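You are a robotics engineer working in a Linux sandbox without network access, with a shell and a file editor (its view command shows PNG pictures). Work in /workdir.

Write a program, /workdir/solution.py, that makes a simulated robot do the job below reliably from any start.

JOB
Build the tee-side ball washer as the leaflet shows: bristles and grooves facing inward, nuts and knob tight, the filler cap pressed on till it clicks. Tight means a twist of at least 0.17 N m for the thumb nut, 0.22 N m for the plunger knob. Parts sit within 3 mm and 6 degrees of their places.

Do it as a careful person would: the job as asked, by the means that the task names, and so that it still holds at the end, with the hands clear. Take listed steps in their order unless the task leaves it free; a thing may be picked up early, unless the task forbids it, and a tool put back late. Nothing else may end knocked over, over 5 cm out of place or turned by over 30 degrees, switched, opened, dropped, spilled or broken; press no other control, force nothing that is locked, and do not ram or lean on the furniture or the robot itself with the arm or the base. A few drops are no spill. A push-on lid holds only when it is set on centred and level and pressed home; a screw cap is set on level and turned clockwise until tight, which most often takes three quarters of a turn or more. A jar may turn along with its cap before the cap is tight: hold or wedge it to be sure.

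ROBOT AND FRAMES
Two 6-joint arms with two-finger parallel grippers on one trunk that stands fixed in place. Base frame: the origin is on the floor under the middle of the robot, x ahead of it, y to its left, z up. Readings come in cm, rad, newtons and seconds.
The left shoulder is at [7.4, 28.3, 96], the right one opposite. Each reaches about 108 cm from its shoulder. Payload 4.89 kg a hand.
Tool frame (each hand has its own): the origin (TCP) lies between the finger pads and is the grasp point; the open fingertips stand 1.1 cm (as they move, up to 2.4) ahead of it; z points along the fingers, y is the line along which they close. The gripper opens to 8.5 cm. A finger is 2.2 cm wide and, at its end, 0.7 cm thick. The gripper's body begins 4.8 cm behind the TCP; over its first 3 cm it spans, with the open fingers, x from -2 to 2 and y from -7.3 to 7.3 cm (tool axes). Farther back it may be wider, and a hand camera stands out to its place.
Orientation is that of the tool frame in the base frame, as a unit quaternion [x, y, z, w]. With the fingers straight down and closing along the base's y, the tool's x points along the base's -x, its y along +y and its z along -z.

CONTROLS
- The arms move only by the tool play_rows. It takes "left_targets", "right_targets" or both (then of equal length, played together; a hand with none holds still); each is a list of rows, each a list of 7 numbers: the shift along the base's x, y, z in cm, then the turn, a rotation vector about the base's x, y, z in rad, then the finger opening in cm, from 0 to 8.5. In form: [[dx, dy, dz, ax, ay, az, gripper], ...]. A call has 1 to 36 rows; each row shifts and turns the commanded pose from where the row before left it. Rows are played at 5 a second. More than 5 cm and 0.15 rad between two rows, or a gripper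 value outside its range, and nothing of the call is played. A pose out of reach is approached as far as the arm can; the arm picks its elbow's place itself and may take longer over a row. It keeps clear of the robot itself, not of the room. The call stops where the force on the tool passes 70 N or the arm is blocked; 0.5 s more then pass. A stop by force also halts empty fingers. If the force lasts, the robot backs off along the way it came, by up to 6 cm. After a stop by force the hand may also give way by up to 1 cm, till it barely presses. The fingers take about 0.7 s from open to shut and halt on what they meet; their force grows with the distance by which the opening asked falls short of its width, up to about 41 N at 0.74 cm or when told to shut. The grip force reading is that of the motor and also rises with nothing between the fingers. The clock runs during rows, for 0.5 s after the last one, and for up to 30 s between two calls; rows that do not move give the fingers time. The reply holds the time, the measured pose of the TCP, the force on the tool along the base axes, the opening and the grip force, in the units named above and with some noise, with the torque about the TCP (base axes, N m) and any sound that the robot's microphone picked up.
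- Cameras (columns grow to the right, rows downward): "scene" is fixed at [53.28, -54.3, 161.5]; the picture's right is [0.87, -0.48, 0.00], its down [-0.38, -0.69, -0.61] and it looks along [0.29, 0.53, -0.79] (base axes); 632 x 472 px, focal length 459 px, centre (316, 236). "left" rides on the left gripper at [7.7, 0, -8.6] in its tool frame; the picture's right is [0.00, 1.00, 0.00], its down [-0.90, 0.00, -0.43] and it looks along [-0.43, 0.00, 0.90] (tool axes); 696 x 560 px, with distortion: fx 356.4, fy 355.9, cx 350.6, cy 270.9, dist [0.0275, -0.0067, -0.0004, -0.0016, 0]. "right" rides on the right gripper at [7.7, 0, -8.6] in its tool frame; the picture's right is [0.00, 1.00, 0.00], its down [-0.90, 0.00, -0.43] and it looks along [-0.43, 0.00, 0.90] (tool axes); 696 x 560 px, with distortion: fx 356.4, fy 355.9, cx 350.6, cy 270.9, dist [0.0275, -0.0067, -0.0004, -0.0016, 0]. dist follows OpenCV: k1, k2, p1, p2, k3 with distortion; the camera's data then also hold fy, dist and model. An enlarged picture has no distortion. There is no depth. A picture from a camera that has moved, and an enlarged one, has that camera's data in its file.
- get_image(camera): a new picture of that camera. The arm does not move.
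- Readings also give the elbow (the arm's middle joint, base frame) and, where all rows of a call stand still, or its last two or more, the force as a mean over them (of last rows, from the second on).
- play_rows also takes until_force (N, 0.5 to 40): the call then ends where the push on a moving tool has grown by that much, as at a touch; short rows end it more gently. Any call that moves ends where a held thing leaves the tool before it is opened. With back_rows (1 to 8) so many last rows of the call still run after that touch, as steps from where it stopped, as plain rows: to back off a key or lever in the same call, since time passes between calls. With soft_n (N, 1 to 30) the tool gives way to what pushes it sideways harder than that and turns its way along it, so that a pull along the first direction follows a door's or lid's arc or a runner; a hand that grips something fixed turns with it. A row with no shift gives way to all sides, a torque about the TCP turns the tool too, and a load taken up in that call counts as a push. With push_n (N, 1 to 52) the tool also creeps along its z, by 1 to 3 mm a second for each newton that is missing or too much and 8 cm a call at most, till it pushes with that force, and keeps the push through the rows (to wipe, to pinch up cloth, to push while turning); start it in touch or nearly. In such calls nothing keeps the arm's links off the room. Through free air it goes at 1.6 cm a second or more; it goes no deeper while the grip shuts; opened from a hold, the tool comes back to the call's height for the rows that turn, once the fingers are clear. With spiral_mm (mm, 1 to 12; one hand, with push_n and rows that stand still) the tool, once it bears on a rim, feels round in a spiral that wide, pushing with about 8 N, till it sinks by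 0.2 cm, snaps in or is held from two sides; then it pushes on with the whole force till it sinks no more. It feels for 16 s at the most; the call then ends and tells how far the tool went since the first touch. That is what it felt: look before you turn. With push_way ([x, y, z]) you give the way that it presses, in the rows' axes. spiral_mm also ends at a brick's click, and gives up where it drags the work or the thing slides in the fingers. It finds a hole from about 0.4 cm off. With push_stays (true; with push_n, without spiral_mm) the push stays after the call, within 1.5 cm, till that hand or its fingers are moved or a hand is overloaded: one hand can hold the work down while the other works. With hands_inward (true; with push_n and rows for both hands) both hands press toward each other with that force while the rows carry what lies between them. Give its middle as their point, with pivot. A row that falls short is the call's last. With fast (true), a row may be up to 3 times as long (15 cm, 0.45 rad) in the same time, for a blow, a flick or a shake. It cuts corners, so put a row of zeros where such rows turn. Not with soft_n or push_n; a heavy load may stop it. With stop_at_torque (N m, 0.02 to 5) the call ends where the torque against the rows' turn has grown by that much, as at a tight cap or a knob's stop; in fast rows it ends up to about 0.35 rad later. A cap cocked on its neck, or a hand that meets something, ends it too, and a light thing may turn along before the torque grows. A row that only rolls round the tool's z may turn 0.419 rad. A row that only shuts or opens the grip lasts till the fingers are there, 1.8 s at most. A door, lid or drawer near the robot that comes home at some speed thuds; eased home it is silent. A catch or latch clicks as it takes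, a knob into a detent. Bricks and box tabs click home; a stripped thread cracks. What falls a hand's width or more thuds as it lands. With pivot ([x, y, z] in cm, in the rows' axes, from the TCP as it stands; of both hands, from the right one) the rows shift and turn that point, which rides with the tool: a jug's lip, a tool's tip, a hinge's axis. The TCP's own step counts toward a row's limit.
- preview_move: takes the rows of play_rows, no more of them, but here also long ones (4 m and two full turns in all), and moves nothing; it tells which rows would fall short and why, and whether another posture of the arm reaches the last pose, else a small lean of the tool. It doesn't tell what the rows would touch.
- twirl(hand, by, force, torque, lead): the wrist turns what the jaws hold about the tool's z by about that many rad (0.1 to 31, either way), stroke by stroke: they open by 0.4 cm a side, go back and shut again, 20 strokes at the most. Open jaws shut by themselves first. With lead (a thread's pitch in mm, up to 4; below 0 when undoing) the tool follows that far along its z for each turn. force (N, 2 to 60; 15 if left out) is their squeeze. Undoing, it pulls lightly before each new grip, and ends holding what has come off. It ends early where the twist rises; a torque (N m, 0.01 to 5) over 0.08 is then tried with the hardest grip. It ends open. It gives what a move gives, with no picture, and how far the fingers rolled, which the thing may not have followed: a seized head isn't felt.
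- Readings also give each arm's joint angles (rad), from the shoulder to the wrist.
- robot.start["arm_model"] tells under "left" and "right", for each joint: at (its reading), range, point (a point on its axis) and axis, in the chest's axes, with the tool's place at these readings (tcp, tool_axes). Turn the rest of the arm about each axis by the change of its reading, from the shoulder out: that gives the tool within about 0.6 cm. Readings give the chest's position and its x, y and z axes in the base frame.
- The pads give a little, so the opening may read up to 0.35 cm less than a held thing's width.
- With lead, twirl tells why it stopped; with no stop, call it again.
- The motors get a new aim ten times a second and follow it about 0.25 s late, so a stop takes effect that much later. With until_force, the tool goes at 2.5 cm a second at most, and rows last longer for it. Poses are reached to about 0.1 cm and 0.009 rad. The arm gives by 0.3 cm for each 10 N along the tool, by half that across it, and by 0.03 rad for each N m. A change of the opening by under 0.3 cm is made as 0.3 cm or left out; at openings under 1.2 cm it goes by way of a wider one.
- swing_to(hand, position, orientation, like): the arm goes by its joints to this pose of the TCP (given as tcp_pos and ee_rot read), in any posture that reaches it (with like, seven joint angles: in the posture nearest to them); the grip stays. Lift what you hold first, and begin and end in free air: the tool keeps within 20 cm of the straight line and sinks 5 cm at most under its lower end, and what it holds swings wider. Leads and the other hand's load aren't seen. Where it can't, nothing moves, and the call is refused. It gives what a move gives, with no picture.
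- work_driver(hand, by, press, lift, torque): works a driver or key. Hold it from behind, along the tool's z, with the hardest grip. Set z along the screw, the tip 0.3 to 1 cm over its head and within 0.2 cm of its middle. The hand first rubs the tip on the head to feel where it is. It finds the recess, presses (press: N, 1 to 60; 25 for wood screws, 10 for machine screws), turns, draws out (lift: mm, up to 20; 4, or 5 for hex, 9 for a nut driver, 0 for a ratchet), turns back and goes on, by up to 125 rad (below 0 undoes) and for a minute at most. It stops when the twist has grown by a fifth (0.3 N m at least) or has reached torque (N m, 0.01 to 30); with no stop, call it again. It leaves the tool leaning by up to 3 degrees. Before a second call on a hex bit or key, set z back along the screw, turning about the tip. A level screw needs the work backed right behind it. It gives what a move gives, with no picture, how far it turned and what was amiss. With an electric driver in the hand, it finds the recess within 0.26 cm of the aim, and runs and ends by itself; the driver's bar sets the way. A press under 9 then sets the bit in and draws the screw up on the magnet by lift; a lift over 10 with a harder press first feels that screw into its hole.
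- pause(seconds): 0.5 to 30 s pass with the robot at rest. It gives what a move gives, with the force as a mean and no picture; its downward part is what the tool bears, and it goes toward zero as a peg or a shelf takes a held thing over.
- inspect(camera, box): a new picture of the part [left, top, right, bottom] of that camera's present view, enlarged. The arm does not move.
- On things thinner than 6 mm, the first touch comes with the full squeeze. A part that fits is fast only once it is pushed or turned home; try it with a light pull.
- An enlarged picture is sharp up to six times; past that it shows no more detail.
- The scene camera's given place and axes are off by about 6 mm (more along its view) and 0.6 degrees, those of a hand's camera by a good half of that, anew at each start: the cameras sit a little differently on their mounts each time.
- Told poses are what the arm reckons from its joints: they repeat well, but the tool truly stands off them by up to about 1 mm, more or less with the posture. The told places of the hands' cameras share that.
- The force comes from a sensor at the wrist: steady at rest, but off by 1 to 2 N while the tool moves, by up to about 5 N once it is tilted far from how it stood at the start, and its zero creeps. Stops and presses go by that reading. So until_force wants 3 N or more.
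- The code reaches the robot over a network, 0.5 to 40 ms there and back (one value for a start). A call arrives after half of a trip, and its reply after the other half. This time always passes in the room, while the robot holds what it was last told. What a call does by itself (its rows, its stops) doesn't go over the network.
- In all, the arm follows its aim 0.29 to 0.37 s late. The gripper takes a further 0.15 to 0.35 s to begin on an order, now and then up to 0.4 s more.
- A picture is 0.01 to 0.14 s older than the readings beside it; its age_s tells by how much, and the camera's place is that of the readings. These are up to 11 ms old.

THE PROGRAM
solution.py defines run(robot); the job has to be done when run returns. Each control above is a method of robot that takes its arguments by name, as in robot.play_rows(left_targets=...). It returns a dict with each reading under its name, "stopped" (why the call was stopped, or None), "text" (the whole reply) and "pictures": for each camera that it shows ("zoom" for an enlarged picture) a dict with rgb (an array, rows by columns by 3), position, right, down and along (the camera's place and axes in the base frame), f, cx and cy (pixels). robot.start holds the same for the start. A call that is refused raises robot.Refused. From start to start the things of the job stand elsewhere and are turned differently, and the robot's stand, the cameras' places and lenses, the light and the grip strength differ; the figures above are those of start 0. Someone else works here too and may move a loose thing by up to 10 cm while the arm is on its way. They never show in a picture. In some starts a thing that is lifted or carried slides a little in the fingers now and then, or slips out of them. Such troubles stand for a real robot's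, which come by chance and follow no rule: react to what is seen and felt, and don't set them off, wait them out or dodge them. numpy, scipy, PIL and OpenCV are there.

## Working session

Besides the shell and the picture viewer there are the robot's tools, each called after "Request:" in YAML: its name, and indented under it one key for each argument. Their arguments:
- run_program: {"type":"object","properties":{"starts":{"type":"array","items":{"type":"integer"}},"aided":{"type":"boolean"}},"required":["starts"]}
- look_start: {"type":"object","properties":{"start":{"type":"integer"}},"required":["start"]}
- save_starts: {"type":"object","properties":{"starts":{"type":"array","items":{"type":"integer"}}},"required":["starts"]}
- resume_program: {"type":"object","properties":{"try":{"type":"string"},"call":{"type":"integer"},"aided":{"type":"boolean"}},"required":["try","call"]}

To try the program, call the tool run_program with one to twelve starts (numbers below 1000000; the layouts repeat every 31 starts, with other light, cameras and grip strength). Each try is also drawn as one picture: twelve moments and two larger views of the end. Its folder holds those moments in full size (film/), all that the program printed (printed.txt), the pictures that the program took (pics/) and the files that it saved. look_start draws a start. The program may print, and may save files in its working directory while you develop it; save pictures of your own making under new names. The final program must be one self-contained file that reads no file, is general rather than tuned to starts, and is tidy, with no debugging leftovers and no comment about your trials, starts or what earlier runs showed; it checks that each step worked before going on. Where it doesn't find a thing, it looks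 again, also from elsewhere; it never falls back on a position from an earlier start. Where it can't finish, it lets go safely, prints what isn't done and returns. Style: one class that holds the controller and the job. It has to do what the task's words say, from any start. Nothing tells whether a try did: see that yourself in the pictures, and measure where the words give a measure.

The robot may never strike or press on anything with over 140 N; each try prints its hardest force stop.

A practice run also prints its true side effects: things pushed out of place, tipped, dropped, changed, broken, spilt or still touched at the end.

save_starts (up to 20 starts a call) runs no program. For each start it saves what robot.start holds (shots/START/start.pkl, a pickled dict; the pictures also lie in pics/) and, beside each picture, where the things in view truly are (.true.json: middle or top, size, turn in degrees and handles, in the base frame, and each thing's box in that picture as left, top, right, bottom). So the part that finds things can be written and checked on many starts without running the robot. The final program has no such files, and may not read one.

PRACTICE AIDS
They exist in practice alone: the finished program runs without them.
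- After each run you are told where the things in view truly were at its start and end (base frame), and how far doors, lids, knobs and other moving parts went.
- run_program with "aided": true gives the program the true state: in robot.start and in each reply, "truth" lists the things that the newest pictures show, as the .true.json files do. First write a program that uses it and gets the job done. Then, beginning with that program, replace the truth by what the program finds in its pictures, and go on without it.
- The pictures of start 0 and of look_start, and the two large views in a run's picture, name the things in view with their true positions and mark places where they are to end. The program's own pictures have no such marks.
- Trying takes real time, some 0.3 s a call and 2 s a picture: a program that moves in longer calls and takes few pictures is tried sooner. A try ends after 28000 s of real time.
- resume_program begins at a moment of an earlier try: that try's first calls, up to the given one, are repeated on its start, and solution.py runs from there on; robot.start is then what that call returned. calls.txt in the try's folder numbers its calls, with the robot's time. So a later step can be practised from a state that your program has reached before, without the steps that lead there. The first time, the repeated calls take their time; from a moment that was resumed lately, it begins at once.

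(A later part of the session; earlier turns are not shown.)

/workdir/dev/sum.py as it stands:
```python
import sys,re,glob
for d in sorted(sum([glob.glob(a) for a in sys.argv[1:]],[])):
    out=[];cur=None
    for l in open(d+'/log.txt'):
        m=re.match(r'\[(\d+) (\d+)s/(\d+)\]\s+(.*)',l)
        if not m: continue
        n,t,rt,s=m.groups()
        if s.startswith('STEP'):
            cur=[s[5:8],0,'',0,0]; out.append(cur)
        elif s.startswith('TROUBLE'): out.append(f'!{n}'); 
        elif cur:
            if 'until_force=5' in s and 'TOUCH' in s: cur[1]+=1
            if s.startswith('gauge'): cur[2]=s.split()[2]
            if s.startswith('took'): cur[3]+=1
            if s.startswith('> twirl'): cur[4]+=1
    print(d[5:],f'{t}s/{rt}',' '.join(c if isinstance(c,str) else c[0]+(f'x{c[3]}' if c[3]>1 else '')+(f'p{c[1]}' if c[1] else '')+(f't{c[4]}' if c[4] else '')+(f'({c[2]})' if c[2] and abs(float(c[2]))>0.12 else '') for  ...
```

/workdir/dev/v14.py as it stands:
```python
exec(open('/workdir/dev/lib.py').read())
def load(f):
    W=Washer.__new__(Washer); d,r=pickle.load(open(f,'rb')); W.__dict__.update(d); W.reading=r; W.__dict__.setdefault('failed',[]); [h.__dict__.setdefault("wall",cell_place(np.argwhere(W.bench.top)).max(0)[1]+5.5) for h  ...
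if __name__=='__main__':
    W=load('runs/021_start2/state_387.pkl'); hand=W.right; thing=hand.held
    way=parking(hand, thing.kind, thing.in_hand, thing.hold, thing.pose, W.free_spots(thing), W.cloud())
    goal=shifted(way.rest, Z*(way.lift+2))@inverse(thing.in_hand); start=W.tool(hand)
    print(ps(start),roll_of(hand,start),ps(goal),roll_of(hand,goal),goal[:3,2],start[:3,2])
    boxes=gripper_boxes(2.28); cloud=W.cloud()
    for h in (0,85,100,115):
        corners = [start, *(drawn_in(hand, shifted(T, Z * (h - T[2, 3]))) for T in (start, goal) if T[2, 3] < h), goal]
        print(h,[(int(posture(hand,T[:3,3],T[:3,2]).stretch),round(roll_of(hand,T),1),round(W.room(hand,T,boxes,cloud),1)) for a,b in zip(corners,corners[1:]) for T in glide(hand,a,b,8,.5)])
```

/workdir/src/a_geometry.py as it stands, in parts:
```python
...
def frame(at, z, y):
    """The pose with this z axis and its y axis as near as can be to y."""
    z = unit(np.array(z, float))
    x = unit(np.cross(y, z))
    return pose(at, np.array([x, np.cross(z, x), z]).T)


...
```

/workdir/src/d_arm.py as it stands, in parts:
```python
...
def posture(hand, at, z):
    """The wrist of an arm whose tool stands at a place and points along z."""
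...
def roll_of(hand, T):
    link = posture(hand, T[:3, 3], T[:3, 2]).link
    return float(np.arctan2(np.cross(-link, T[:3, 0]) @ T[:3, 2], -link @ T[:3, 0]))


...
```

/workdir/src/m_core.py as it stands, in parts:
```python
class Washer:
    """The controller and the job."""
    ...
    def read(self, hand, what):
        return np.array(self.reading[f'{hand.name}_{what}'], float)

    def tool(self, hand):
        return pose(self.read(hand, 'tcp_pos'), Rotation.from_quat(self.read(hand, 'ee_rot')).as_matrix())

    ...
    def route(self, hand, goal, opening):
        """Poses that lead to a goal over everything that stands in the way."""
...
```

Request:
run_program:
  starts: [22,23,24,25,26,27,28,29,30,19,13,7]
  aided: true

```text
start 22: the program ran to its end; ended at 2045 s after 702 calls; force stops 0; side effects: none; picture: runs/028_start22/film.png
truly, at the start (base frame, cm): washer tub middle [86.7, 0.8, 81.5], turned 155.0 degrees; brush strip middle [83.3, 33.2, 80.4], turned -114.0 degrees; brush strip middle [81.3, 28.7, 80.4], turned -114.0 degrees; brush strip middle [79.3, 24.1, 80.4], turned -114.0 degrees; brush strip middle [77.2, 19.5, 80.4], turned -114.0 degrees; guide rail middle [76.8, 37.3, 80.4], turned -114.0 degrees; guide rail middle [74.9, 33.2, 80.4], turned -114.0 degrees; ball paddle middle [71.2, 25.0, 82.8], turned -114.0 degrees; lid gasket middle [95.7, -17.9, 75.4], turned 31.0 degrees; washer cover middle [79.7, -19.5, 75.6], turned -88.0 degrees; splash bumper middle [89.6, -48.7, 74.4], turned -153.0 degrees; thumb nut middle [64.8, -32.0, 74.5], turned 174.0 degrees; thumb nut middle [72.6, -7.6, 74.5], turned -49.0 degrees; thumb nut middle [72.8, -31.7, 75.5], turned 18.0 degrees; thumb nut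 middle [69.7, -18.9, 74.5], turned 61.0 degrees; plunger knob middle [79.1, -52.1, 76.0], turned -2.0 degrees
truly, at the end (base frame, cm): washer tub middle [76.8, 3.9, 81.5], turned 139.0 degrees; brush strip middle [79.3, 4.8, 81.2], turned -41.0 degrees; brush strip middle [77.3, 6.6, 81.2], turned -41.0 degrees; brush strip middle [76.3, 1.3, 81.2], turned 139.0 degrees; brush strip middle [74.3, 3.1, 81.2], turned 139.0 degrees; guide rail middle [79.4, 1.7, 81.2], turned -41.0 degrees; guide rail middle [74.3, 6.2, 81.2], turned 139.0 degrees; ball paddle middle [76.8, 3.9, 83.6], turned 140.0 degrees; lid gasket middle [76.8, 3.8, 86.0], turned 139.0 degrees; washer cover middle [76.8, 3.8, 87.8], turned 139.0 degrees; splash bumper middle [76.8, 4.0, 89.9], turned 140.0 degrees; thumb nut middle [83.9, 3.4, 88.3], turned -168.0 degrees; thumb nut middle [77.3, -2.3, 88.3], turned -67.0 degrees; thumb nut middle [70.6, 3.5, 88.3], turned 30.0 degrees; thumb nut middle [75.3, 10.8, 88.3], turned -7.0 degrees; plunger knob middle [76.8, 3.9, 92.4], turned 4.0 degrees
Trouble: the tub did not slide freely
Trouble: the thumb nut is not on its seat
Trouble: the thumb nut is not on its seat
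Trouble: the right hand fell short
The ball washer is built.

start 23: the program ran to its end; ended at 18 s after 17 calls; force stops 0; side effects: none; picture: runs/028_start23/film.png
truly, at the start (base frame, cm): washer tub middle [89.8, 5.4, 81.5], turned 54.0 degrees; brush strip middle [91.1, 35.1, 80.4], turned -130.0 degrees; brush strip middle [87.9, 31.2, 80.4], turned -130.0 degrees; brush strip middle [84.7, 27.4, 80.4], turned -130.0 degrees; brush strip middle [81.5, 23.5, 80.4], turned -130.0 degrees; guide rail middle [85.8, 40.8, 80.4], turned -130.0 degrees; guide rail middle [82.9, 37.3, 80.4], turned -130.0 degrees; ball paddle middle [77.2, 30.4, 82.8], turned -130.0 degrees; lid gasket middle [86.2, -14.4, 75.4], turned -86.0 degrees; washer cover middle [68.7, -0.6, 75.6], turned -114.0 degrees; splash bumper middle [73.1, -14.6, 74.4], turned -122.0 degrees; thumb nut middle [75.1, -45.8, 74.5], turned 171.0 degrees; thumb nut middle [70.0, -43.2, 74.5], turned 111.0 degrees; thumb nut middle [83.2, -43.6, 74.5], turned -73.0 degrees; thumb nut middle [81.2, -33.5, 75.5], turned 121.0 degrees; plunger knob middle [95.8, -37.6, 76.0], turned 102.0 degrees
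truly, at the end (base frame, cm): washer tub middle [89.8, 5.4, 81.5], turned 54.0 degrees; brush strip middle [91.1, 35.1, 80.4], turned -130.0 degrees; brush strip middle [87.9, 31.2, 80.4], turned -130.0 degrees; brush strip middle [84.7, 27.4, 80.4], turned -130.0 degrees; brush strip middle [81.5, 23.5, 80.4], turned -130.0 degrees; guide rail middle [85.8, 40.8, 80.4], turned -130.0 degrees; guide rail middle [82.9, 37.3, 80.4], turned -130.0 degrees; ball paddle middle [77.2, 30.4, 82.8], turned -130.0 degrees; lid gasket middle [86.2, -14.4, 75.4], turned -86.0 degrees; washer cover middle [68.7, -0.6, 75.6], turned -114.0 degrees; splash bumper middle [73.1, -14.6, 74.4], turned -122.0 degrees; thumb nut middle [75.1, -45.8, 74.5], turned 171.0 degrees; thumb nut middle [70.0, -43.2, 74.5], turned 111.0 degrees; thumb nut middle [83.2, -43.6, 74.5], turned -73.0 degrees; thumb nut middle [81.2, -33.5, 75.5], turned 121.0 degrees; plunger knob middle [95.8, -37.6, 76.0], turned 102.0 degrees
Trouble: the left hand has no free way
Trouble: the left hand has no free way
Trouble: the left hand has no free way
Trouble: the left hand has no free way
Trouble: the left hand has no free way
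Trouble: the left hand has no free way
Trouble: the left hand has no free way
Trouble: the left hand has no free way
Giving up: the left hand has no free way. Not done: brush strip, brush strip, brush strip, brush strip, guide rail, guide rail, paddle, gasket, cover, thumb nut, thumb nut, thumb nut, thumb nut, filler cap, bumper, knob.
Trouble: the left hand has no free way

start 24: the program ran to its end; ended at 1867 s after 583 calls; force stops 0; side effects: none; picture: runs/028_start24/film.png
truly, at the start (base frame, cm): washer tub middle [80.7, 5.2, 81.5], turned -85.0 degrees; brush strip middle [74.4, 42.3, 80.4], turned -60.0 degrees; brush strip middle [76.9, 37.9, 80.4], turned -60.0 degrees; brush strip middle [79.5, 33.6, 80.4], turned -60.0 degrees; brush strip middle [82.0, 29.3, 80.4], turned -60.0 degrees; guide rail middle [67.3, 39.3, 80.4], turned -60.0 degrees; guide rail middle [69.6, 35.4, 80.4], turned -60.0 degrees; ball paddle middle [74.1, 27.6, 82.8], turned -60.0 degrees; lid gasket middle [99.0, -17.2, 74.8], turned -82.0 degrees; washer cover middle [69.5, -11.9, 75.6], turned -95.0 degrees; splash bumper middle [82.9, -11.0, 75.2], turned 36.0 degrees; thumb nut middle [100.3, -33.7, 74.5], turned 62.0 degrees; thumb nut middle [85.1, -37.2, 75.5], turned -14.0 degrees; thumb nut middle [90.9, -45.9, 74.5], turned 78.0 degrees; thumb nut middle [79.3, -21.4, 74.5], turned 164.0 degrees; plunger knob middle [74.9, -43.1, 76.0], turned -110.0 degrees
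truly, at the end (base frame, cm): washer tub middle [69.1, 7.2, 81.5], turned -86.0 degrees; brush strip middle [66.7, 8.4, 81.2], turned 94.0 degrees; brush strip middle [66.9, 5.7, 81.2], turned 94.0 degrees; brush strip middle [71.3, 8.7, 81.2], turned -86.0 degrees; brush strip middle [71.5, 6.0, 81.2], turned -86.0 degrees; guide rail middle [68.8, 10.6, 81.2], turned 93.0 degrees; guide rail middle [69.4, 3.8, 81.2], turned -86.0 degrees; ball paddle middle [69.1, 7.2, 83.6], turned 96.0 degrees; lid gasket middle [69.2, 7.3, 86.0], turned -86.0 degrees; washer cover middle [69.2, 7.1, 87.8], turned -86.0 degrees; splash bumper middle [69.1, 7.2, 89.9], turned -85.0 degrees; thumb nut middle [65.3, 1.2, 88.3], turned 129.0 degrees; thumb nut middle [73.8, 3.1, 88.3], turned -19.0 degrees; thumb nut middle [73.2, 11.9, 88.3], turned 109.0 degrees; thumb nut middle [64.5, 12.6, 88.3], turned -114.0 degrees; plunger knob middle [69.2, 7.2, 92.4], turned -96.0 degrees
Trouble: stopped in row 5 (left hand): the held thing left the tool; the commanded pose is now the measured one
Trouble: the gasket is not where it was
The ball washer is built.

start 25: the program ran to its end; ended at 1785 s after 529 calls; force stops 0; side effects: none; picture: runs/028_start25/film.png
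truly, at the start (base frame, cm): washer tub middle [95.3, 13.3, 81.5], turned -6.0 degrees; brush strip middle [80.5, 41.0, 80.4], turned -105.0 degrees; brush strip middle [79.2, 36.1, 80.4], turned -105.0 degrees; brush strip middle [78.0, 31.3, 80.4], turned -105.0 degrees; brush strip middle [76.7, 26.5, 80.4], turned -105.0 degrees; guide rail middle [73.4, 43.9, 80.4], turned -105.0 degrees; guide rail middle [72.2, 39.5, 80.4], turned -105.0 degrees; ball paddle middle [69.9, 30.8, 82.8], turned -105.0 degrees; lid gasket middle [96.5, -11.0, 74.9], turned -76.0 degrees; washer cover middle [73.4, 13.3, 75.6], turned -18.0 degrees; splash bumper middle [67.4, -11.7, 74.4], turned 114.0 degrees; thumb nut middle [72.6, -18.7, 74.5], turned 16.0 degrees; thumb nut middle [70.1, -0.3, 74.5], turned -6.0 degrees; thumb nut middle [72.3, -47.5, 74.5], turned 45.0 degrees; thumb nut middle [84.8, -47.4, 74.5], turned -158.0 degrees; plunger knob middle [80.4, -26.4, 77.0], turned -49.0 degrees
truly, at the end (base frame, cm): washer tub middle [72.6, 3.2, 81.5], turned 1.0 degrees; brush strip middle [71.4, 0.9, 81.2], turned -179.0 degrees; brush strip middle [74.0, 1.0, 81.2], turned -179.0 degrees; brush strip middle [71.2, 5.5, 81.2], turned 1.0 degrees; brush strip middle [73.9, 5.6, 81.2], turned 1.0 degrees; guide rail middle [69.2, 3.1, 81.2], turned -180.0 degrees; guide rail middle [76.1, 3.4, 81.2], turned 1.0 degrees; ball paddle middle [72.7, 3.3, 83.6], turned 3.0 degrees; lid gasket middle [72.7, 3.3, 86.0], turned 1.0 degrees; washer cover middle [72.6, 3.4, 87.8], turned 1.0 degrees; splash bumper middle [72.7, 3.3, 89.9], turned 1.0 degrees; thumb nut middle [76.9, 7.7, 88.3], turned 41.0 degrees; thumb nut middle [67.0, -1.1, 88.3], turned -2.0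 degrees; thumb nut middle [68.1, 7.5, 88.3], turned 47.0 degrees; thumb nut middle [78.4, -0.8, 88.3], turned -147.0 degrees; plunger knob middle [72.7, 3.3, 92.4], turned -39.0 degrees
Trouble: the filler cap is not where it was
The ball washer is built.

start 26: the program ran to its end; ended at 17 s after 17 calls; force stops 0; side effects: none; picture: runs/028_start26/film.png
truly, at the start (base frame, cm): washer tub middle [85.7, 10.8, 81.5], turned 3.0 degrees; brush strip middle [84.6, 37.3, 80.4], turned -90.0 degrees; brush strip middle [84.6, 32.3, 80.4], turned -90.0 degrees; brush strip middle [84.6, 27.3, 80.4], turned -90.0 degrees; brush strip middle [84.6, 22.3, 80.4], turned -90.0 degrees; guide rail middle [77.0, 38.4, 80.4], turned -90.0 degrees; guide rail middle [77.0, 33.9, 80.4], turned -90.0 degrees; ball paddle middle [76.9, 24.9, 82.8], turned -90.0 degrees; lid gasket middle [90.3, -5.8, 74.9], turned -25.0 degrees; washer cover middle [69.2, -12.1, 75.6], turned -169.0 degrees; splash bumper middle [64.6, -23.2, 75.2], turned -171.0 degrees; thumb nut middle [72.0, 4.0, 74.5], turned -141.0 degrees; thumb nut middle [60.9, -30.3, 74.5], turned 123.0 degrees; thumb nut middle [86.7, -34.4, 75.5], turned 5.0 degrees; thumb nut middle [97.6, -20.6, 74.5], turned -94.0 degrees; plunger knob middle [101.2, -34.4, 76.0], turned 64.0 degrees
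truly, at the end (base frame, cm): washer tub middle [85.7, 10.8, 81.5], turned 3.0 degrees; brush strip middle [84.6, 37.3, 80.4], turned -90.0 degrees; brush strip middle [84.6, 32.3, 80.4], turned -90.0 degrees; brush strip middle [84.6, 27.3, 80.4], turned -90.0 degrees; brush strip middle [84.6, 22.3, 80.4], turned -90.0 degrees; guide rail middle [77.0, 38.4, 80.4], turned -90.0 degrees; guide rail middle [77.0, 33.9, 80.4], turned -90.0 degrees; ball paddle middle [76.9, 24.9, 82.8], turned -90.0 degrees; lid gasket middle [90.3, -5.8, 74.9], turned -25.0 degrees; washer cover middle [69.2, -12.1, 75.6], turned -169.0 degrees; splash bumper middle [64.6, -23.2, 75.2], turned -171.0 degrees; thumb nut middle [72.0, 4.0, 74.5], turned -141.0 degrees; thumb nut middle [60.9, -30.3, 74.5], turned 123.0 degrees; thumb nut middle [86.7, -34.4, 75.5], turned 5.0 degrees; thumb nut middle [97.6, -20.6, 74.5], turned -94.0 degrees; plunger knob middle [101.2, -34.4, 76.0], turned 64.0 degrees
Trouble: the left hand has no free way
Trouble: the left hand has no free way
Trouble: the left hand has no free way
Trouble: the left hand has no free way
Trouble: the left hand has no free way
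Trouble: the left hand has no free way
Trouble: the left hand has no free way
Trouble: the left hand has no free way
Giving up: the left hand has no free way. Not done: brush strip, brush strip, brush strip, brush strip, guide rail, guide rail, paddle, gasket, cover, thumb nut, thumb nut, thumb nut, thumb nut, filler cap, bumper, knob.
Trouble: the left hand has no free way

start 27: the program ran to its end; ended at 1762 s after 557 calls; force stops 0; side effects: none; picture: runs/028_start27/film.png
truly, at the start (base frame, cm): washer tub middle [90.8, 8.7, 81.5], turned -19.0 degrees; brush strip middle [82.9, 39.6, 80.4], turned -100.0 degrees; brush strip middle [82.0, 34.7, 80.4], turned -100.0 degrees; brush strip middle [81.1, 29.8, 80.4], turned -100.0 degrees; brush strip middle [80.2, 24.8, 80.4], turned -100.0 degrees; guide rail middle [75.5, 41.9, 80.4], turned -100.0 degrees; guide rail middle [74.7, 37.5, 80.4], turned -100.0 degrees; ball paddle middle [73.1, 28.6, 82.8], turned -100.0 degrees; lid gasket middle [91.1, -16.3, 75.3], turned -39.0 degrees; washer cover middle [68.6, -4.4, 75.6], turned 6.0 degrees; splash bumper middle [60.0, -16.4, 74.4], turned 94.0 degrees; thumb nut middle [75.6, -15.8, 74.5], turned 151.0 degrees; thumb nut middle [70.3, -15.0, 74.5], turned -42.0 degrees; thumb nut middle [71.6, -42.9, 74.5], turned -59.0 degrees; thumb nut middle [81.3, -41.8, 74.5], turned -72.0 degrees; plunger knob middle [78.6, -48.0, 76.0], turned -141.0 degrees
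truly, at the end (base frame, cm): washer tub middle [73.3, 2.7, 81.5], turned -37.0 degrees; brush strip middle [70.8, 1.7, 81.2], turned 143.0 degrees; brush strip middle [73.0, 0.1, 81.2], turned 143.0 degrees; brush strip middle [73.7, 5.4, 81.2], turned -37.0 degrees; brush strip middle [75.8, 3.8, 81.2], turned -37.0 degrees; guide rail middle [70.7, 4.7, 81.2], turned 143.0 degrees; guide rail middle [76.1, 0.7, 81.2], turned -37.0 degrees; ball paddle middle [73.4, 2.7, 83.6], turned -35.0 degrees; lid gasket middle [73.3, 2.8, 86.0], turned -37.0 degrees; washer cover middle [73.4, 2.8, 87.8], turned -36.0 degrees; splash bumper middle [73.4, 2.7, 89.9], turned 144.0 degrees; thumb nut middle [66.3, 2.8, 88.3], turned 165.0 degrees; thumb nut middle [75.4, -4.1, 88.3], turned -36.0 degrees; thumb nut middle [79.5, 3.6, 88.3], turned -49.0 degrees; thumb nut middle [72.5, 8.9, 88.3], turned -111.0 degrees; plunger knob middle [73.4, 2.7, 92.4], turned -136.0 degrees
Trouble: the cover is not where it was
The ball washer is built.

start 28: the program ran to its end; ended at 2139 s after 704 calls; force stops 0; side effects: none; picture: runs/028_start28/film.png
truly, at the start (base frame, cm): washer tub middle [78.5, 16.3, 81.5], turned -42.0 degrees; brush strip middle [84.1, 50.8, 80.4], turned -62.0 degrees; brush strip middle [86.5, 46.4, 80.4], turned -62.0 degrees; brush strip middle [88.8, 42.0, 80.4], turned -62.0 degrees; brush strip middle [91.1, 37.6, 80.4], turned -62.0 degrees; guide rail middle [76.9, 48.1, 80.4], turned -62.0 degrees; guide rail middle [79.0, 44.2, 80.4], turned -62.0 degrees; ball paddle middle [83.2, 36.2, 82.8], turned -62.0 degrees; lid gasket middle [92.9, -13.1, 75.2], turned -107.0 degrees; washer cover middle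 [70.3, -3.6, 75.6], turned -88.0 degrees; splash bumper middle [64.1, -32.9, 74.4], turned 111.0 degrees; thumb nut middle [81.6, -35.5, 74.5], turned -136.0 degrees; thumb nut middle [74.3, -34.6, 74.5], turned 56.0 degrees; thumb nut middle [64.7, 9.5, 74.5], turned -162.0 degrees; thumb nut middle [74.3, -28.9, 74.8], turned 170.0 degrees; plunger knob middle [98.5, 8.6, 76.0], turned 81.0 degrees
truly, at the end (base frame, cm): washer tub middle [78.5, 16.3, 81.5], turned -42.0 degrees; brush strip middle [76.0, 15.5, 81.2], turned 138.0 degrees; brush strip middle [77.9, 13.8, 81.2], turned 138.0 degrees; brush strip middle [79.0, 19.0, 81.2], turned -42.0 degrees; brush strip middle [81.0, 17.2, 81.2], turned -42.0 degrees; guide rail middle [76.0, 18.6, 81.2], turned 139.0 degrees; guide rail middle [81.1, 14.1, 81.2], turned -42.0 degrees; ball paddle middle [78.6, 16.3, 83.6], turned -41.0 degrees; lid gasket middle [78.6, 16.4, 86.0], turned -42.0 degrees; washer cover middle [78.6, 16.4, 87.8], turned -41.0 degrees; splash bumper middle [78.5, 16.3, 89.9], turned 137.0 degrees; thumb nut middle [78.2, 22.6, 88.3], turned -165.0 degrees; thumb nut middle [84.7, 16.7, 88.3], turned 133.0 degrees; thumb nut middle [71.5, 17.0, 88.3], turned 94.0 degrees; thumb nut middle [80.0, 9.4, 88.3], turned -142.0 degrees; plunger knob middle [78.6, 16.3, 92.4], turned -134.0 degrees
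Trouble: stopped in row 11 (right hand): the held thing left the tool; the commanded pose is now the measured one
Trouble: stopped in row 5 (right hand): the held thing left the tool; the commanded pose is now the measured one
Trouble: stopped in row 3 (left hand): the held thing left the tool; the commanded pose is now the measured one
Trouble: the thumb nut cannot be put in as it is held
The ball washer is built.

start 29: the program ran to its end; ended at 1707 s after 528 calls; force stops 0; side effects: none; picture: runs/028_start29/film.png
truly, at the start (base frame, cm): washer tub middle [71.3, -0.4, 81.5], turned -169.0 degrees; brush strip middle [90.7, 40.3, 80.4], turned -69.0 degrees; brush strip middle [92.5, 35.6, 80.4], turned -69.0 degrees; brush strip middle [94.3, 30.9, 80.4], turned -69.0 degrees; brush strip middle [96.1, 26.3, 80.4], turned -69.0 degrees; guide rail middle [83.2, 38.4, 80.4], turned -69.0 degrees; guide rail middle [84.8, 34.2, 80.4], turned -69.0 degrees; ball paddle middle [88.1, 25.8, 82.8], turned -69.0 degrees; lid gasket middle [93.1, -14.6, 74.9], turned 117.0 degrees; washer cover middle [92.7, 8.1, 75.6], turned 94.0 degrees; splash bumper middle [62.2, -33.6, 74.4], turned 108.0 degrees; thumb nut middle [75.0, -45.2, 74.5], turned -178.0 degrees; thumb nut middle [88.0, -30.4, 75.5], turned -54.0 degrees; thumb nut middle [65.7, -17.8, 74.5], turned -54.0 degrees; thumb nut middle [80.4, -43.7, 74.5], turned -101.0 degrees; plunger knob middle [102.5, -39.8, 76.0], turned 88.0 degrees
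truly, at the end (base frame, cm): washer tub middle [71.3, -0.4, 81.5], turned -169.0 degrees; brush strip middle [72.1, 2.2, 81.2], turned 11.0 degrees; brush strip middle [69.5, 1.6, 81.2], turned 11.0 degrees; brush strip middle [73.1, -2.4, 81.2], turned -169.0 degrees; brush strip middle [70.4, -2.9, 81.2], turned -169.0 degrees; guide rail middle [74.6, 0.3, 81.2], turned 12.0 degrees; guide rail middle [68.0, -1.0, 81.2], turned -169.0 degrees; ball paddle middle [71.3, -0.4, 83.6], turned 12.0 degrees; lid gasket middle [71.3, -0.4, 86.0], turned -169.0 degrees; washer cover middle [71.3, -0.4, 87.8], turned -168.0 degrees; splash bumper middle [71.3, -0.3, 89.9], turned -170.0 degrees; thumb nut middle [76.5, -3.8, 88.3], turned -149.0 degrees; thumb nut middle [67.9, -5.6, 88.3], turned -43.0 degrees; thumb nut middle [76.1, 4.9, 88.3], turned -49.0 degrees; thumb nut middle [64.9, 2.6, 88.3], turned -94.0 degrees; plunger knob middle [71.3, -0.4, 92.4], turned 20.0 degrees
Trouble: stopped in row 5 (right hand): the held thing left the tool; the commanded pose is now the measured one
The ball washer is built.

start 30: the program ran to its end; ended at 2056 s after 876 calls; force stops 0; side effects: tw nut0 on the floor; picture: runs/028_start30/film.png
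truly, at the start (base frame, cm): washer tub middle [88.9, 6.8, 81.5], turned -145.0 degrees; brush strip middle [89.2, 42.4, 80.4], turned -81.0 degrees; brush strip middle [90.0, 37.5, 80.4], turned -81.0 degrees; brush strip middle [90.8, 32.6, 80.4], turned -81.0 degrees; brush strip middle [91.6, 27.6, 80.4], turned -81.0 degrees; guide rail middle [81.5, 42.2, 80.4], turned -81.0 degrees; guide rail middle [82.2, 37.8, 80.4], turned -81.0 degrees; ball paddle middle [83.7, 28.9, 82.8], turned -81.0 degrees; lid gasket middle [85.8, -12.9, 75.4], turned -79.0 degrees; washer cover middle [68.0, -5.9, 75.6], turned 26.0 degrees; splash bumper middle [61.4, -34.6, 74.4], turned 130.0 degrees; thumb nut middle [105.2, -36.6, 74.5], turned -128.0 degrees; thumb nut middle [80.5, -42.1, 74.5], turned 145.0 degrees; thumb nut middle [83.5, -31.3, 75.5], turned 125.0 degrees; thumb nut middle [88.9, -40.4, 74.5], turned -161.0 degrees; plunger knob middle [97.2, -13.3, 76.0], turned -17.0 degrees
truly, at the end (base frame, cm): washer tub middle [73.5, 2.8, 81.5], turned -110.0 degrees; brush strip middle [71.8, 4.8, 81.2], turned 70.0 degrees; brush strip middle [70.9, 2.3, 81.2], turned 70.0 degrees; brush strip middle [76.1, 3.2, 81.2], turned -111.0 degrees; brush strip middle [75.2, 0.7, 81.2], turned -108.0 degrees; guide rail middle [74.6, 6.0, 81.2], turned 71.0 degrees; guide rail middle [72.3, -0.4, 81.2], turned -109.0 degrees; ball paddle middle [73.5, 2.8, 83.6], turned 70.0 degrees; lid gasket middle [73.6, 2.8, 86.0], turned -110.0 degrees; washer cover middle [73.6, 2.8, 87.8], turned -110.0 degrees; splash bumper middle [61.4, -34.6, 74.4], turned 130.0 degrees; thumb nut middle [71.4, 9.6, 88.3], turned -130.0 degrees; thumb nut middle [76.1, -2.8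, 88.3], turned 116.0 degrees; thumb nut middle [79.1, 5.5, 88.3], turned -116.0 degrees; plunger knob middle [97.2, -13.3, 76.0], turned -17.0 degrees; filler cap middle [90.2, -33.5, 75.6], turned -80.0 degrees
Trouble: the cover is not where it was
Trouble: the thumb nut is not on its seat
Trouble: the thumb nut is not on its seat
Trouble: neither hand can take the thumb nut
Trouble: the thumb nut is not to be seen
Trouble: stopped in row 3 (left hand): the held thing left the tool; the commanded pose is now the measured one
Trouble: the thumb nut is not to be seen
Trouble: the thumb nut is not to be seen
Trouble: the thumb nut is not to be seen
Giving up: the thumb nut is not to be seen. Not done: thumb nut, filler cap, bumper, knob.

start 19: the program ran to its end; ended at 1986 s after 616 calls; force stops 0; side effects: none; picture: runs/028_start19/film.png
truly, at the start (base frame, cm): washer tub middle [83.2, 8.4, 81.5], turned -50.0 degrees; brush strip middle [78.7, 40.4, 80.4], turned -99.0 degrees; brush strip middle [77.9, 35.5, 80.4], turned -99.0 degrees; brush strip middle [77.1, 30.5, 80.4], turned -99.0 degrees; brush strip middle [76.3, 25.6, 80.4], turned -99.0 degrees; guide rail middle [71.2, 42.6, 80.4], turned -99.0 degrees; guide rail middle [70.5, 38.1, 80.4], turned -99.0 degrees; ball paddle middle [69.1, 29.2, 82.8], turned -99.0 degrees; lid gasket middle [91.4, -12.8, 75.4], turned 154.0 degrees; washer cover middle [65.2, 1.5, 75.6], turned 98.0 degrees; splash bumper middle [74.6, -15.6, 74.4], turned 22.0 degrees; thumb nut middle [66.9, -15.2, 74.5], turned -95.0 degrees; thumb nut middle [83.7, -23.7, 74.5], turned -72.0 degrees; thumb nut middle [76.4, -8.0, 74.5], turned -93.0 degrees; thumb nut middle [108.8, -17.2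, 74.5], turned 94.0 degrees; plunger knob middle [72.8, -30.7, 77.0], turned -173.0 degrees
truly, at the end (base frame, cm): washer tub middle [70.6, 4.2, 81.5], turned -51.0 degrees; brush strip middle [68.0, 3.8, 81.2], turned 129.0 degrees; brush strip middle [69.7, 1.7, 81.2], turned 129.0 degrees; brush strip middle [71.5, 6.7, 81.2], turned -51.0 degrees; brush strip middle [73.3, 4.6, 81.2], turned -51.0 degrees; guide rail middle [72.7, 1.5, 81.2], turned -51.0 degrees; ball paddle middle [70.6, 4.2, 83.6], turned -51.0 degrees; lid gasket middle [70.8, 4.2, 86.0], turned -51.0 degrees; washer cover middle [70.7, 4.2, 87.8], turned -52.0 degrees; splash bumper middle [70.5, 4.2, 89.9], turned -52.0 degrees; thumb nut middle [71.3, 10.4, 88.3], turned -80.0 degrees; thumb nut middle [76.8, 3.5, 88.3], turned -148.0 degrees; thumb nut middle [63.8, 6.0, 88.3], turned 177.0 degrees; thumb nut middle [71.0, -2.9, 88.3], turned 103.0 degrees; plunger knob middle [70.6, 4.2, 92.4], turned -167.0 degrees; filler cap middle [67.9, 2.0, 88.5], turned 63.0 degrees
Trouble: the cover is not where it was
Trouble: the thumb nut does not come tight
The ball washer is built.

start 13: the program ran to its end; ended at 2094 s after 668 calls; force stops 0; side effects: none; picture: runs/028_start13/film.png
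truly, at the start (base frame, cm): washer tub middle [90.6, 5.6, 81.5], turned 142.0 degrees; brush strip middle [86.6, 40.8, 80.4], turned -105.0 degrees; brush strip middle [85.4, 35.9, 80.4], turned -105.0 degrees; brush strip middle [84.1, 31.1, 80.4], turned -105.0 degrees; brush strip middle [82.9, 26.3, 80.4], turned -105.0 degrees; guide rail middle [79.5, 43.7, 80.4], turned -105.0 degrees; guide rail middle [78.3, 39.3, 80.4], turned -105.0 degrees; ball paddle middle [76.1, 30.6, 82.8], turned -105.0 degrees; lid gasket middle [88.4, -14.0, 75.4], turned -79.0 degrees; washer cover middle [71.9, -3.0, 75.6], turned 69.0 degrees; splash bumper middle [85.6, -43.8, 74.4], turned 64.0 degrees; thumb nut middle [91.4, -27.7, 75.5], turned 38.0 degrees; thumb nut middle [61.0, -35.1, 74.5], turned -101.0 degrees; thumb nut middle [63.2, -40.4, 74.5], turned 110.0 degrees; thumb nut middle [100.7, -35.0, 74.5], turned -41.0 degrees; plunger knob middle [63.4, -17.5, 76.0], turned 38.0 degrees
truly, at the end (base frame, cm): washer tub middle [73.5, 1.9, 81.5], turned 118.0 degrees; brush strip middle [74.9, 4.3, 81.2], turned -62.0 degrees; brush strip middle [72.1, -0.4, 81.2], turned 118.0 degrees; brush strip middle [70.8, 2.1, 81.2], turned 118.0 degrees; brush strip middle [76.2, 1.8, 81.2], turned -62.0 degrees; guide rail middle [71.9, 4.9, 81.2], turned 118.0 degrees; ball paddle middle [73.4, 2.0, 83.6], turned -60.0 degrees; lid gasket middle [73.4, 2.0, 86.0], turned 118.0 degrees; washer cover middle [73.3, 2.0, 87.8], turned 118.0 degrees; splash bumper middle [73.4, 2.0, 89.9], turned -61.0 degrees; thumb nut middle [71.6, -4.0, 88.3], turned -6.0 degrees; thumb nut middle [67.5, 3.8, 88.3], turned -85.0 degrees; thumb nut middle [79.8, -1.2, 88.3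], turned 112.0 degrees; thumb nut middle [74.5, 8.9, 88.3], turned -9.0 degrees; plunger knob middle [73.4, 1.9, 92.4], turned 5.0 degrees; filler cap middle [76.5, 3.6, 88.5], turned -30.0 degrees
Trouble: stopped in row 16 (left hand): the held thing left the tool; the commanded pose is now the measured one
Trouble: stopped in row 7 (left hand): the held thing left the tool; the commanded pose is now the measured one
Trouble: stopped in row 3 (right hand): the held thing left the tool; the commanded pose is now the measured one
The ball washer is built.

start 7: the program ran to its end; ended at 1916 s after 663 calls; force stops 1, the hardest at 70 N; side effects: none; picture: runs/028_start7/film.png
truly, at the start (base frame, cm): washer tub middle [73.7, 13.2, 81.5], turned 78.0 degrees; brush strip middle [88.8, 46.7, 80.4], turned -114.0 degrees; brush strip middle [86.7, 42.2, 80.4], turned -114.0 degrees; brush strip middle [84.7, 37.6, 80.4], turned -114.0 degrees; brush strip middle [82.6, 33.1, 80.4], turned -114.0 degrees; guide rail middle [82.2, 50.8, 80.4], turned -114.0 degrees; guide rail middle [80.4, 46.7, 80.4], turned -114.0 degrees; ball paddle middle [76.6, 38.5, 82.8], turned -114.0 degrees; lid gasket middle [90.0, 16.1, 74.2], turned -100.0 degrees; washer cover middle [65.6, -3.9, 75.6], turned -172.0 degrees; splash bumper middle [69.3, -15.2, 75.4], turned -21.0 degrees; thumb nut middle [84.0, -34.8, 74.5], turned -98.0 degrees; thumb nut middle [93.0, -13.0, 75.0], turned -30.0 degrees; thumb nut middle [99.0, -24.2, 74.5], turned 101.0 degrees; thumb nut middle [80.5, -19.0, 75.5], turned -39.0 degrees; plunger knob middle [70.7, -34.0, 76.0], turned -61.0 degrees
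truly, at the end (base frame, cm): washer tub middle [69.3, 8.2, 81.5], turned 102.0 degrees; brush strip middle [71.8, 7.4, 81.2], turned -78.0 degrees; brush strip middle [71.3, 10.0, 81.2], turned -78.0 degrees; brush strip middle [67.4, 6.3, 81.2], turned 102.0 degrees; brush strip middle [66.8, 9.1, 81.2], turned 102.0 degrees; ball paddle middle [69.3, 8.1, 83.6], turned 104.0 degrees; lid gasket middle [69.3, 8.3, 86.0], turned 102.0 degrees; washer cover middle [69.3, 8.1, 87.8], turned 101.0 degrees; splash bumper middle [69.3, 8.0, 89.9], turned -78.0 degrees; thumb nut middle [72.2, 14.7, 88.3], turned -82.0 degrees; thumb nut middle [74.6, 3.5, 88.3], turned -91.0 degrees; thumb nut middle [65.9, 3.0, 88.3], turned 116.0 degrees; thumb nut middle [64.1, 11.6, 88.3], turned -23.0 degrees; plunger knob middle [69.3, 8.1, 92.4], turned -45.0 degrees; filler cap middle [72.7, 8.9, 88.5], turned 70.0 degrees
Trouble: the tub did not slide freely
The ball washer is built.
```

```bash
cd /workdir; python dev/sum.py 'runs/028*'; dev/L 028_start23 0 40 260 | head -12; dev/L 028_start26 0 40 260 | head -6; cat runs/028_start23/calls.txt | head -20; ls runs/028_start23
```

```text
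028_start13 2087s/3381 str !74 str str str str rai(0.20) rai pad gas cov !293 cov(0.14) nutp5t3(0.13) nutp1t3 nut !447 nutp1t3 nutx2p3t3 cap bum knop1t3
028_start19 1979s/3319 str str str str rai rai pad gas cov !237 cov nutp1t3 nutp4t8(0.24) !382 nutt1(-0.14) nutp3t3(0.16) nutx2p3t3 cap(0.15) bum knop1t3(-0.18)
028_start22 2037s/3381 !49 str str str str rai rai pad gasp4 cov nutp1t3 nutp1t3 nutp1t3 nutp4 !452 nut !468 nut !502 nutx3p5t3 cap(0.14) bum knop1t3
028_start23 14s/12 !0 !2 !4 !6 !8 !10 !12
028_start24 1859s/3030 str str str str !120 str rai rai pad gas !244 gas cov nutp1t3 nutp1t3 nutp1t3 nutx2p1t3 capx2p1 bum knop1t3(-0.16)
028_start25 1778s/3010 str str str str rai(-0.18) rai(0.13) pad gas cov nutp1t3 nutp1t3 nutp1t3 nutp1t3 cap !421 capp2(0.16) bum knop1t3
028_start26 13s/12 !0 !2 !4 !6 !8 !10 !12
028_start27 1755s/2939 !40 str str str str rai rai pad(0.13) gas cov nutp1t3 nutp1t3 nutp1t3 nutp1t3 capp3(0.16) bum knop1t3
028_start28 2133s/3428 str str str str rai rai pad gas cov nut !230 nutx2 !286 nut !324 nutp5t3 nut !424 nutp1t3 nutx2p1t3 nutx2p1t3(0.14) capp4(0.17) bum knox2p1t3
028_start29 1700s/2931 str str str str rai rai pad gas cov(0.14) nutp1t3 nut !268 nutp1t3 nutp1t3 nutp1t3 cap bum knox2p1t3
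028_start30 2048s/3090 !40 str str str str rai rai pad gas cov nutp5t4(0.18) nutp3t3(0.13) nutx3p1t5(0.20) nutx2p8 !549 nut !564 nut !596 nut !660 nut !701 nut !758 nut !815 nut
028_start7 1916s/3078 !69 str str(0.13) str(0.13) str rai rai(0.18) pad gas(0.16) cov(0.13) nutp5t3(0.18) nutx3p5t3(0.16) nutx2p5t3 nutp5t3 capx2p2 bum knop1t3
0 TROUBLE RuntimeError('the left hand has no free way') @ route < wide_views < get_bearings
2 TROUBLE RuntimeError('the left hand has no free way') @ route < wide_views < get_bearings
4 TROUBLE RuntimeError('the left hand has no free way') @ route < wide_views < get_bearings
6 TROUBLE RuntimeError('the left hand has no free way') @ route < wide_views < get_bearings
8 TROUBLE RuntimeError('the left hand has no free way') @ route < wide_views < get_bearings
10 TROUBLE RuntimeError('the left hand has no free way') @ route < wide_views < get_bearings
12 TROUBLE RuntimeError('the left hand has no free way') @ route < wide_views < get_bearings
0 TROUBLE RuntimeError('the left hand has no free way') @ route < wide_views < get_bearings
2 TROUBLE RuntimeError('the left hand has no free way') @ route < wide_views < get_bearings
4 TROUBLE RuntimeError('the left hand has no free way') @ route < wide_views < get_bearings
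6 TROUBLE RuntimeError('the left hand has no free way') @ route < wide_views < get_bearings
8 TROUBLE RuntimeError('the left hand has no free way') @ route < wide_views < get_bearings
10 TROUBLE RuntimeError('the left hand has no free way') @ route < wide_views < get_bearings
1 1.7 s play_rows
2 2.5 s play_rows
3 3.5 s play_rows
4 4.4 s play_rows
5 5.4 s play_rows
6 6.2 s play_rows
7 7.2 s play_rows
8 8.1 s play_rows
9 9.1 s play_rows
10 9.9 s play_rows
11 10.9 s play_rows
12 11.8 s play_rows
13 12.8 s play_rows
14 13.7 s play_rows
15 14.6 s play_rows
16 15.6 s play_rows
17 17.9 s play_rows
calls.txt
film
film.png
log.txt
pics
printed.txt
solution.py
state_0.pkl
state_10.pkl
state_12.pkl
state_2.pkl
state_4.pkl
state_6.pkl
state_8.pkl
```

```bash
cd /workdir && cat > dev/v32.py <<'E'
__name__='x'
exec(open('/workdir/dev/v14.py').read())
class R:
    Refused=KeyError
    def __init__(s,st): s.start=st
for s in range(31):
    st=pickle.load(open(f'shots/{s}/start.pkl','rb'))
    W=Washer(R(st)); h=W.left; T=W.tool(h); a=posture(h,T[:3,3],T[:3,2])
    goal=frame((69,44,121),(0.05,0,-1),Y); b=posture(h,goal[:3,3],goal[:3,2])
    try: W.route(h,goal,8.5); ok='ok'
    except RuntimeError as e: ok='FAIL'
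    Tr=W.tool(W.right)
    print(s,T[:3,3].round(1),f'leftmost {a.leftmost:.1f} stretch {a.stretch:.1f} roll {roll_of(h,T):.2f} goal {b.leftmost:.1f} {b.stretch:.1f}',h.base.round(1),Tr[:3,3].round(1),ok)
E
python dev/v32.py
```

```text
0 [ 56.4  33.7 106.2] leftmost 53.0 stretch 52.2 roll 0.10 goal 61.5 70.0 [ 6. 42. 96.] [ 52.8 -18.7 111.9] ok
1 [ 56.6  32.6 110.2] leftmost 52.2 stretch 55.3 roll 0.08 goal 61.5 70.0 [ 6. 42. 96.] [ 54.4 -13.8 103.9] ok
2 [ 60.5  33.9 112.6] leftmost 53.2 stretch 59.6 roll 0.10 goal 61.5 70.0 [ 6. 42. 96.] [ 52.  -21.  108.2] ok
3 [ 56.7  24.  113.2] leftmost 45.2 stretch 59.0 roll -0.09 goal 61.5 70.0 [ 6. 42. 96.] [ 51.9 -21.2 109. ] ok
4 [ 60.8  40.8 105. ] leftmost 58.6 stretch 54.4 roll 0.23 goal 61.5 70.0 [ 6. 42. 96.] [ 53.2 -17.6 112.6] ok
5 [ 39.3  61.4 109. ] leftmost 72.4 stretch 45.5 roll 0.88 goal 61.5 70.1 [ 6. 42. 96.] [ 53.1 -17.8 109.9] FAIL
6 [ 60.4  26.1 109.4] leftmost 46.9 stretch 58.7 roll -0.05 goal 61.5 70.0 [ 6. 42. 96.] [ 67.  -37.2 103.2] ok
7 [ 50.7  23.8 113. ] leftmost 45.2 stretch 54.9 roll -0.10 goal 61.5 70.0 [ 6. 42. 96.] [ 53.7 -16.1 112.7] ok
8 [ 61.6  20.5 112.5] leftmost 42.2 stretch 63.0 roll -0.14 goal 61.5 70.0 [ 6. 42. 96.] [ 64.6 -33.  111.8] ok
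9 [ 56.   33.9 107.7] leftmost 53.1 stretch 52.9 roll 0.11 goal 61.5 70.0 [ 6. 42. 96.] [ 52.4 -19.8 111.6] ok
10 [ 54.5  29.9 107.3] leftmost 50.0 stretch 52.2 roll 0.03 goal 61.5 70.0 [ 6. 42. 96.] [ 58.5 -24.5 110.5] ok
11 [ 61.8  27.5 104. ] leftmost 48.1 stretch 56.2 roll -0.02 goal 61.5 70.0 [ 6. 42. 96.] [ 53.7 -15.9 108.8] ok
12 [ 63.6  24.7 110. ] leftmost 45.7 stretch 61.9 roll -0.07 goal 61.5 70.0 [ 6. 42. 96.] [ 51.7 -21.8 110.7] ok
13 [ 51.   23.3 111.1] leftmost 44.8 stretch 53.8 roll -0.12 goal 61.5 70.0 [ 6. 42. 96.] [ 66.4 -31.4 103.9] ok
14 [ 68.8  26.  104.1] leftmost 46.8 stretch 62.4 roll -0.04 goal 61.5 70.0 [ 6. 42. 96.] [ 55.7 -29.  110. ] ok
15 [ 56.2  44.2 112.5] leftmost 60.9 stretch 56.0 roll 0.32 goal 61.5 70.0 [ 6. 42. 96.] [ 63.3 -17.1 103.1] ok
16 [ 57.8  20.3 113.4] leftmost 42.1 stretch 61.0 roll -0.15 goal 61.5 70.0 [ 6. 42. 96.] [ 53.3 -17.4 106.7] ok
17 [ 59.5  36.9 106.4] leftmost 55.6 stretch 54.4 roll 0.16 goal 61.5 70.0 [ 6. 42. 96.] [ 58.  -14.9 112.7] ok
18 [ 59.5  24.4 102.9] leftmost 45.6 stretch 54.4 roll -0.07 goal 61.5 70.0 [ 6. 42. 96.] [ 52.5 -19.4 111.2] ok
19 [ 49.6  26.2 108.6] leftmost 47.2 stretch 50.4 roll -0.05 goal 61.5 70.1 [ 6. 42. 96.] [ 53.3 -17.5 107.4] ok
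20 [ 61.4  33.5 107.3] leftmost 53.0 stretch 56.8 roll 0.09 goal 61.5 70.0 [ 6. 42. 96.] [ 55.  -22.1 110.4] ok
21 [ 55.   27.2 112.2] leftmost 47.8 stretch 56.5 roll -0.03 goal 61.5 70.1 [ 6. 42. 96.] [ 53.  -18.4 112.7] ok
22 [ 65.5  32.5 106.6] leftmost 52.1 stretch 59.9 roll 0.07 goal 61.5 70.0 [ 6. 42. 96.] [ 57.9 -31.7 109.9] ok
23 [ 39.7  61.1 104.5] leftmost 72.1 stretch 42.0 roll 0.87 goal 61.5 70.0 [ 6. 42. 96.] [ 66.1 -34.3 109.9] FAIL
24 [ 59.3  21.  107. ] leftmost 42.7 stretch 57.7 roll -0.14 goal 61.5 70.0 [ 6. 42. 96.] [ 59.8 -25.8 113.2] ok
25 [ 59.2  40.9 105.4] leftmost 58.6 stretch 53.4 roll 0.23 goal 61.5 70.1 [ 6. 42. 96.] [ 53.2 -17.7 112.7] ok
26 [ 39.7  61.6 103.8] leftmost 72.7 stretch 41.7 roll 0.88 goal 61.5 70.0 [ 6. 42. 96.] [ 57.7 -21.8 111.3] FAIL
27 [ 59.5  32.5 109.3] leftmost 52.1 stretch 56.7 roll 0.07 goal 61.5 70.0 [ 6. 42. 96.] [ 61.8 -26.8 111.4] ok
28 [ 53.   39.9 111.1] leftmost 57.5 stretch 52.7 roll 0.24 goal 61.5 70.0 [ 6. 42. 96.] [ 54.5 -13.2 108.3] ok
29 [ 69.2  32.9 104. ] leftmost 52.6 stretch 61.5 roll 0.07 goal 61.5 70.0 [ 6. 42. 96.] [ 55.2 -24.5 102.8] ok
30 [ 55.4  31.7 108.5] leftmost 51.5 stretch 53.3 roll 0.06 goal 61.5 70.1 [ 6. 42. 96.] [ 56.5 -19.9 104. ] ok
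```

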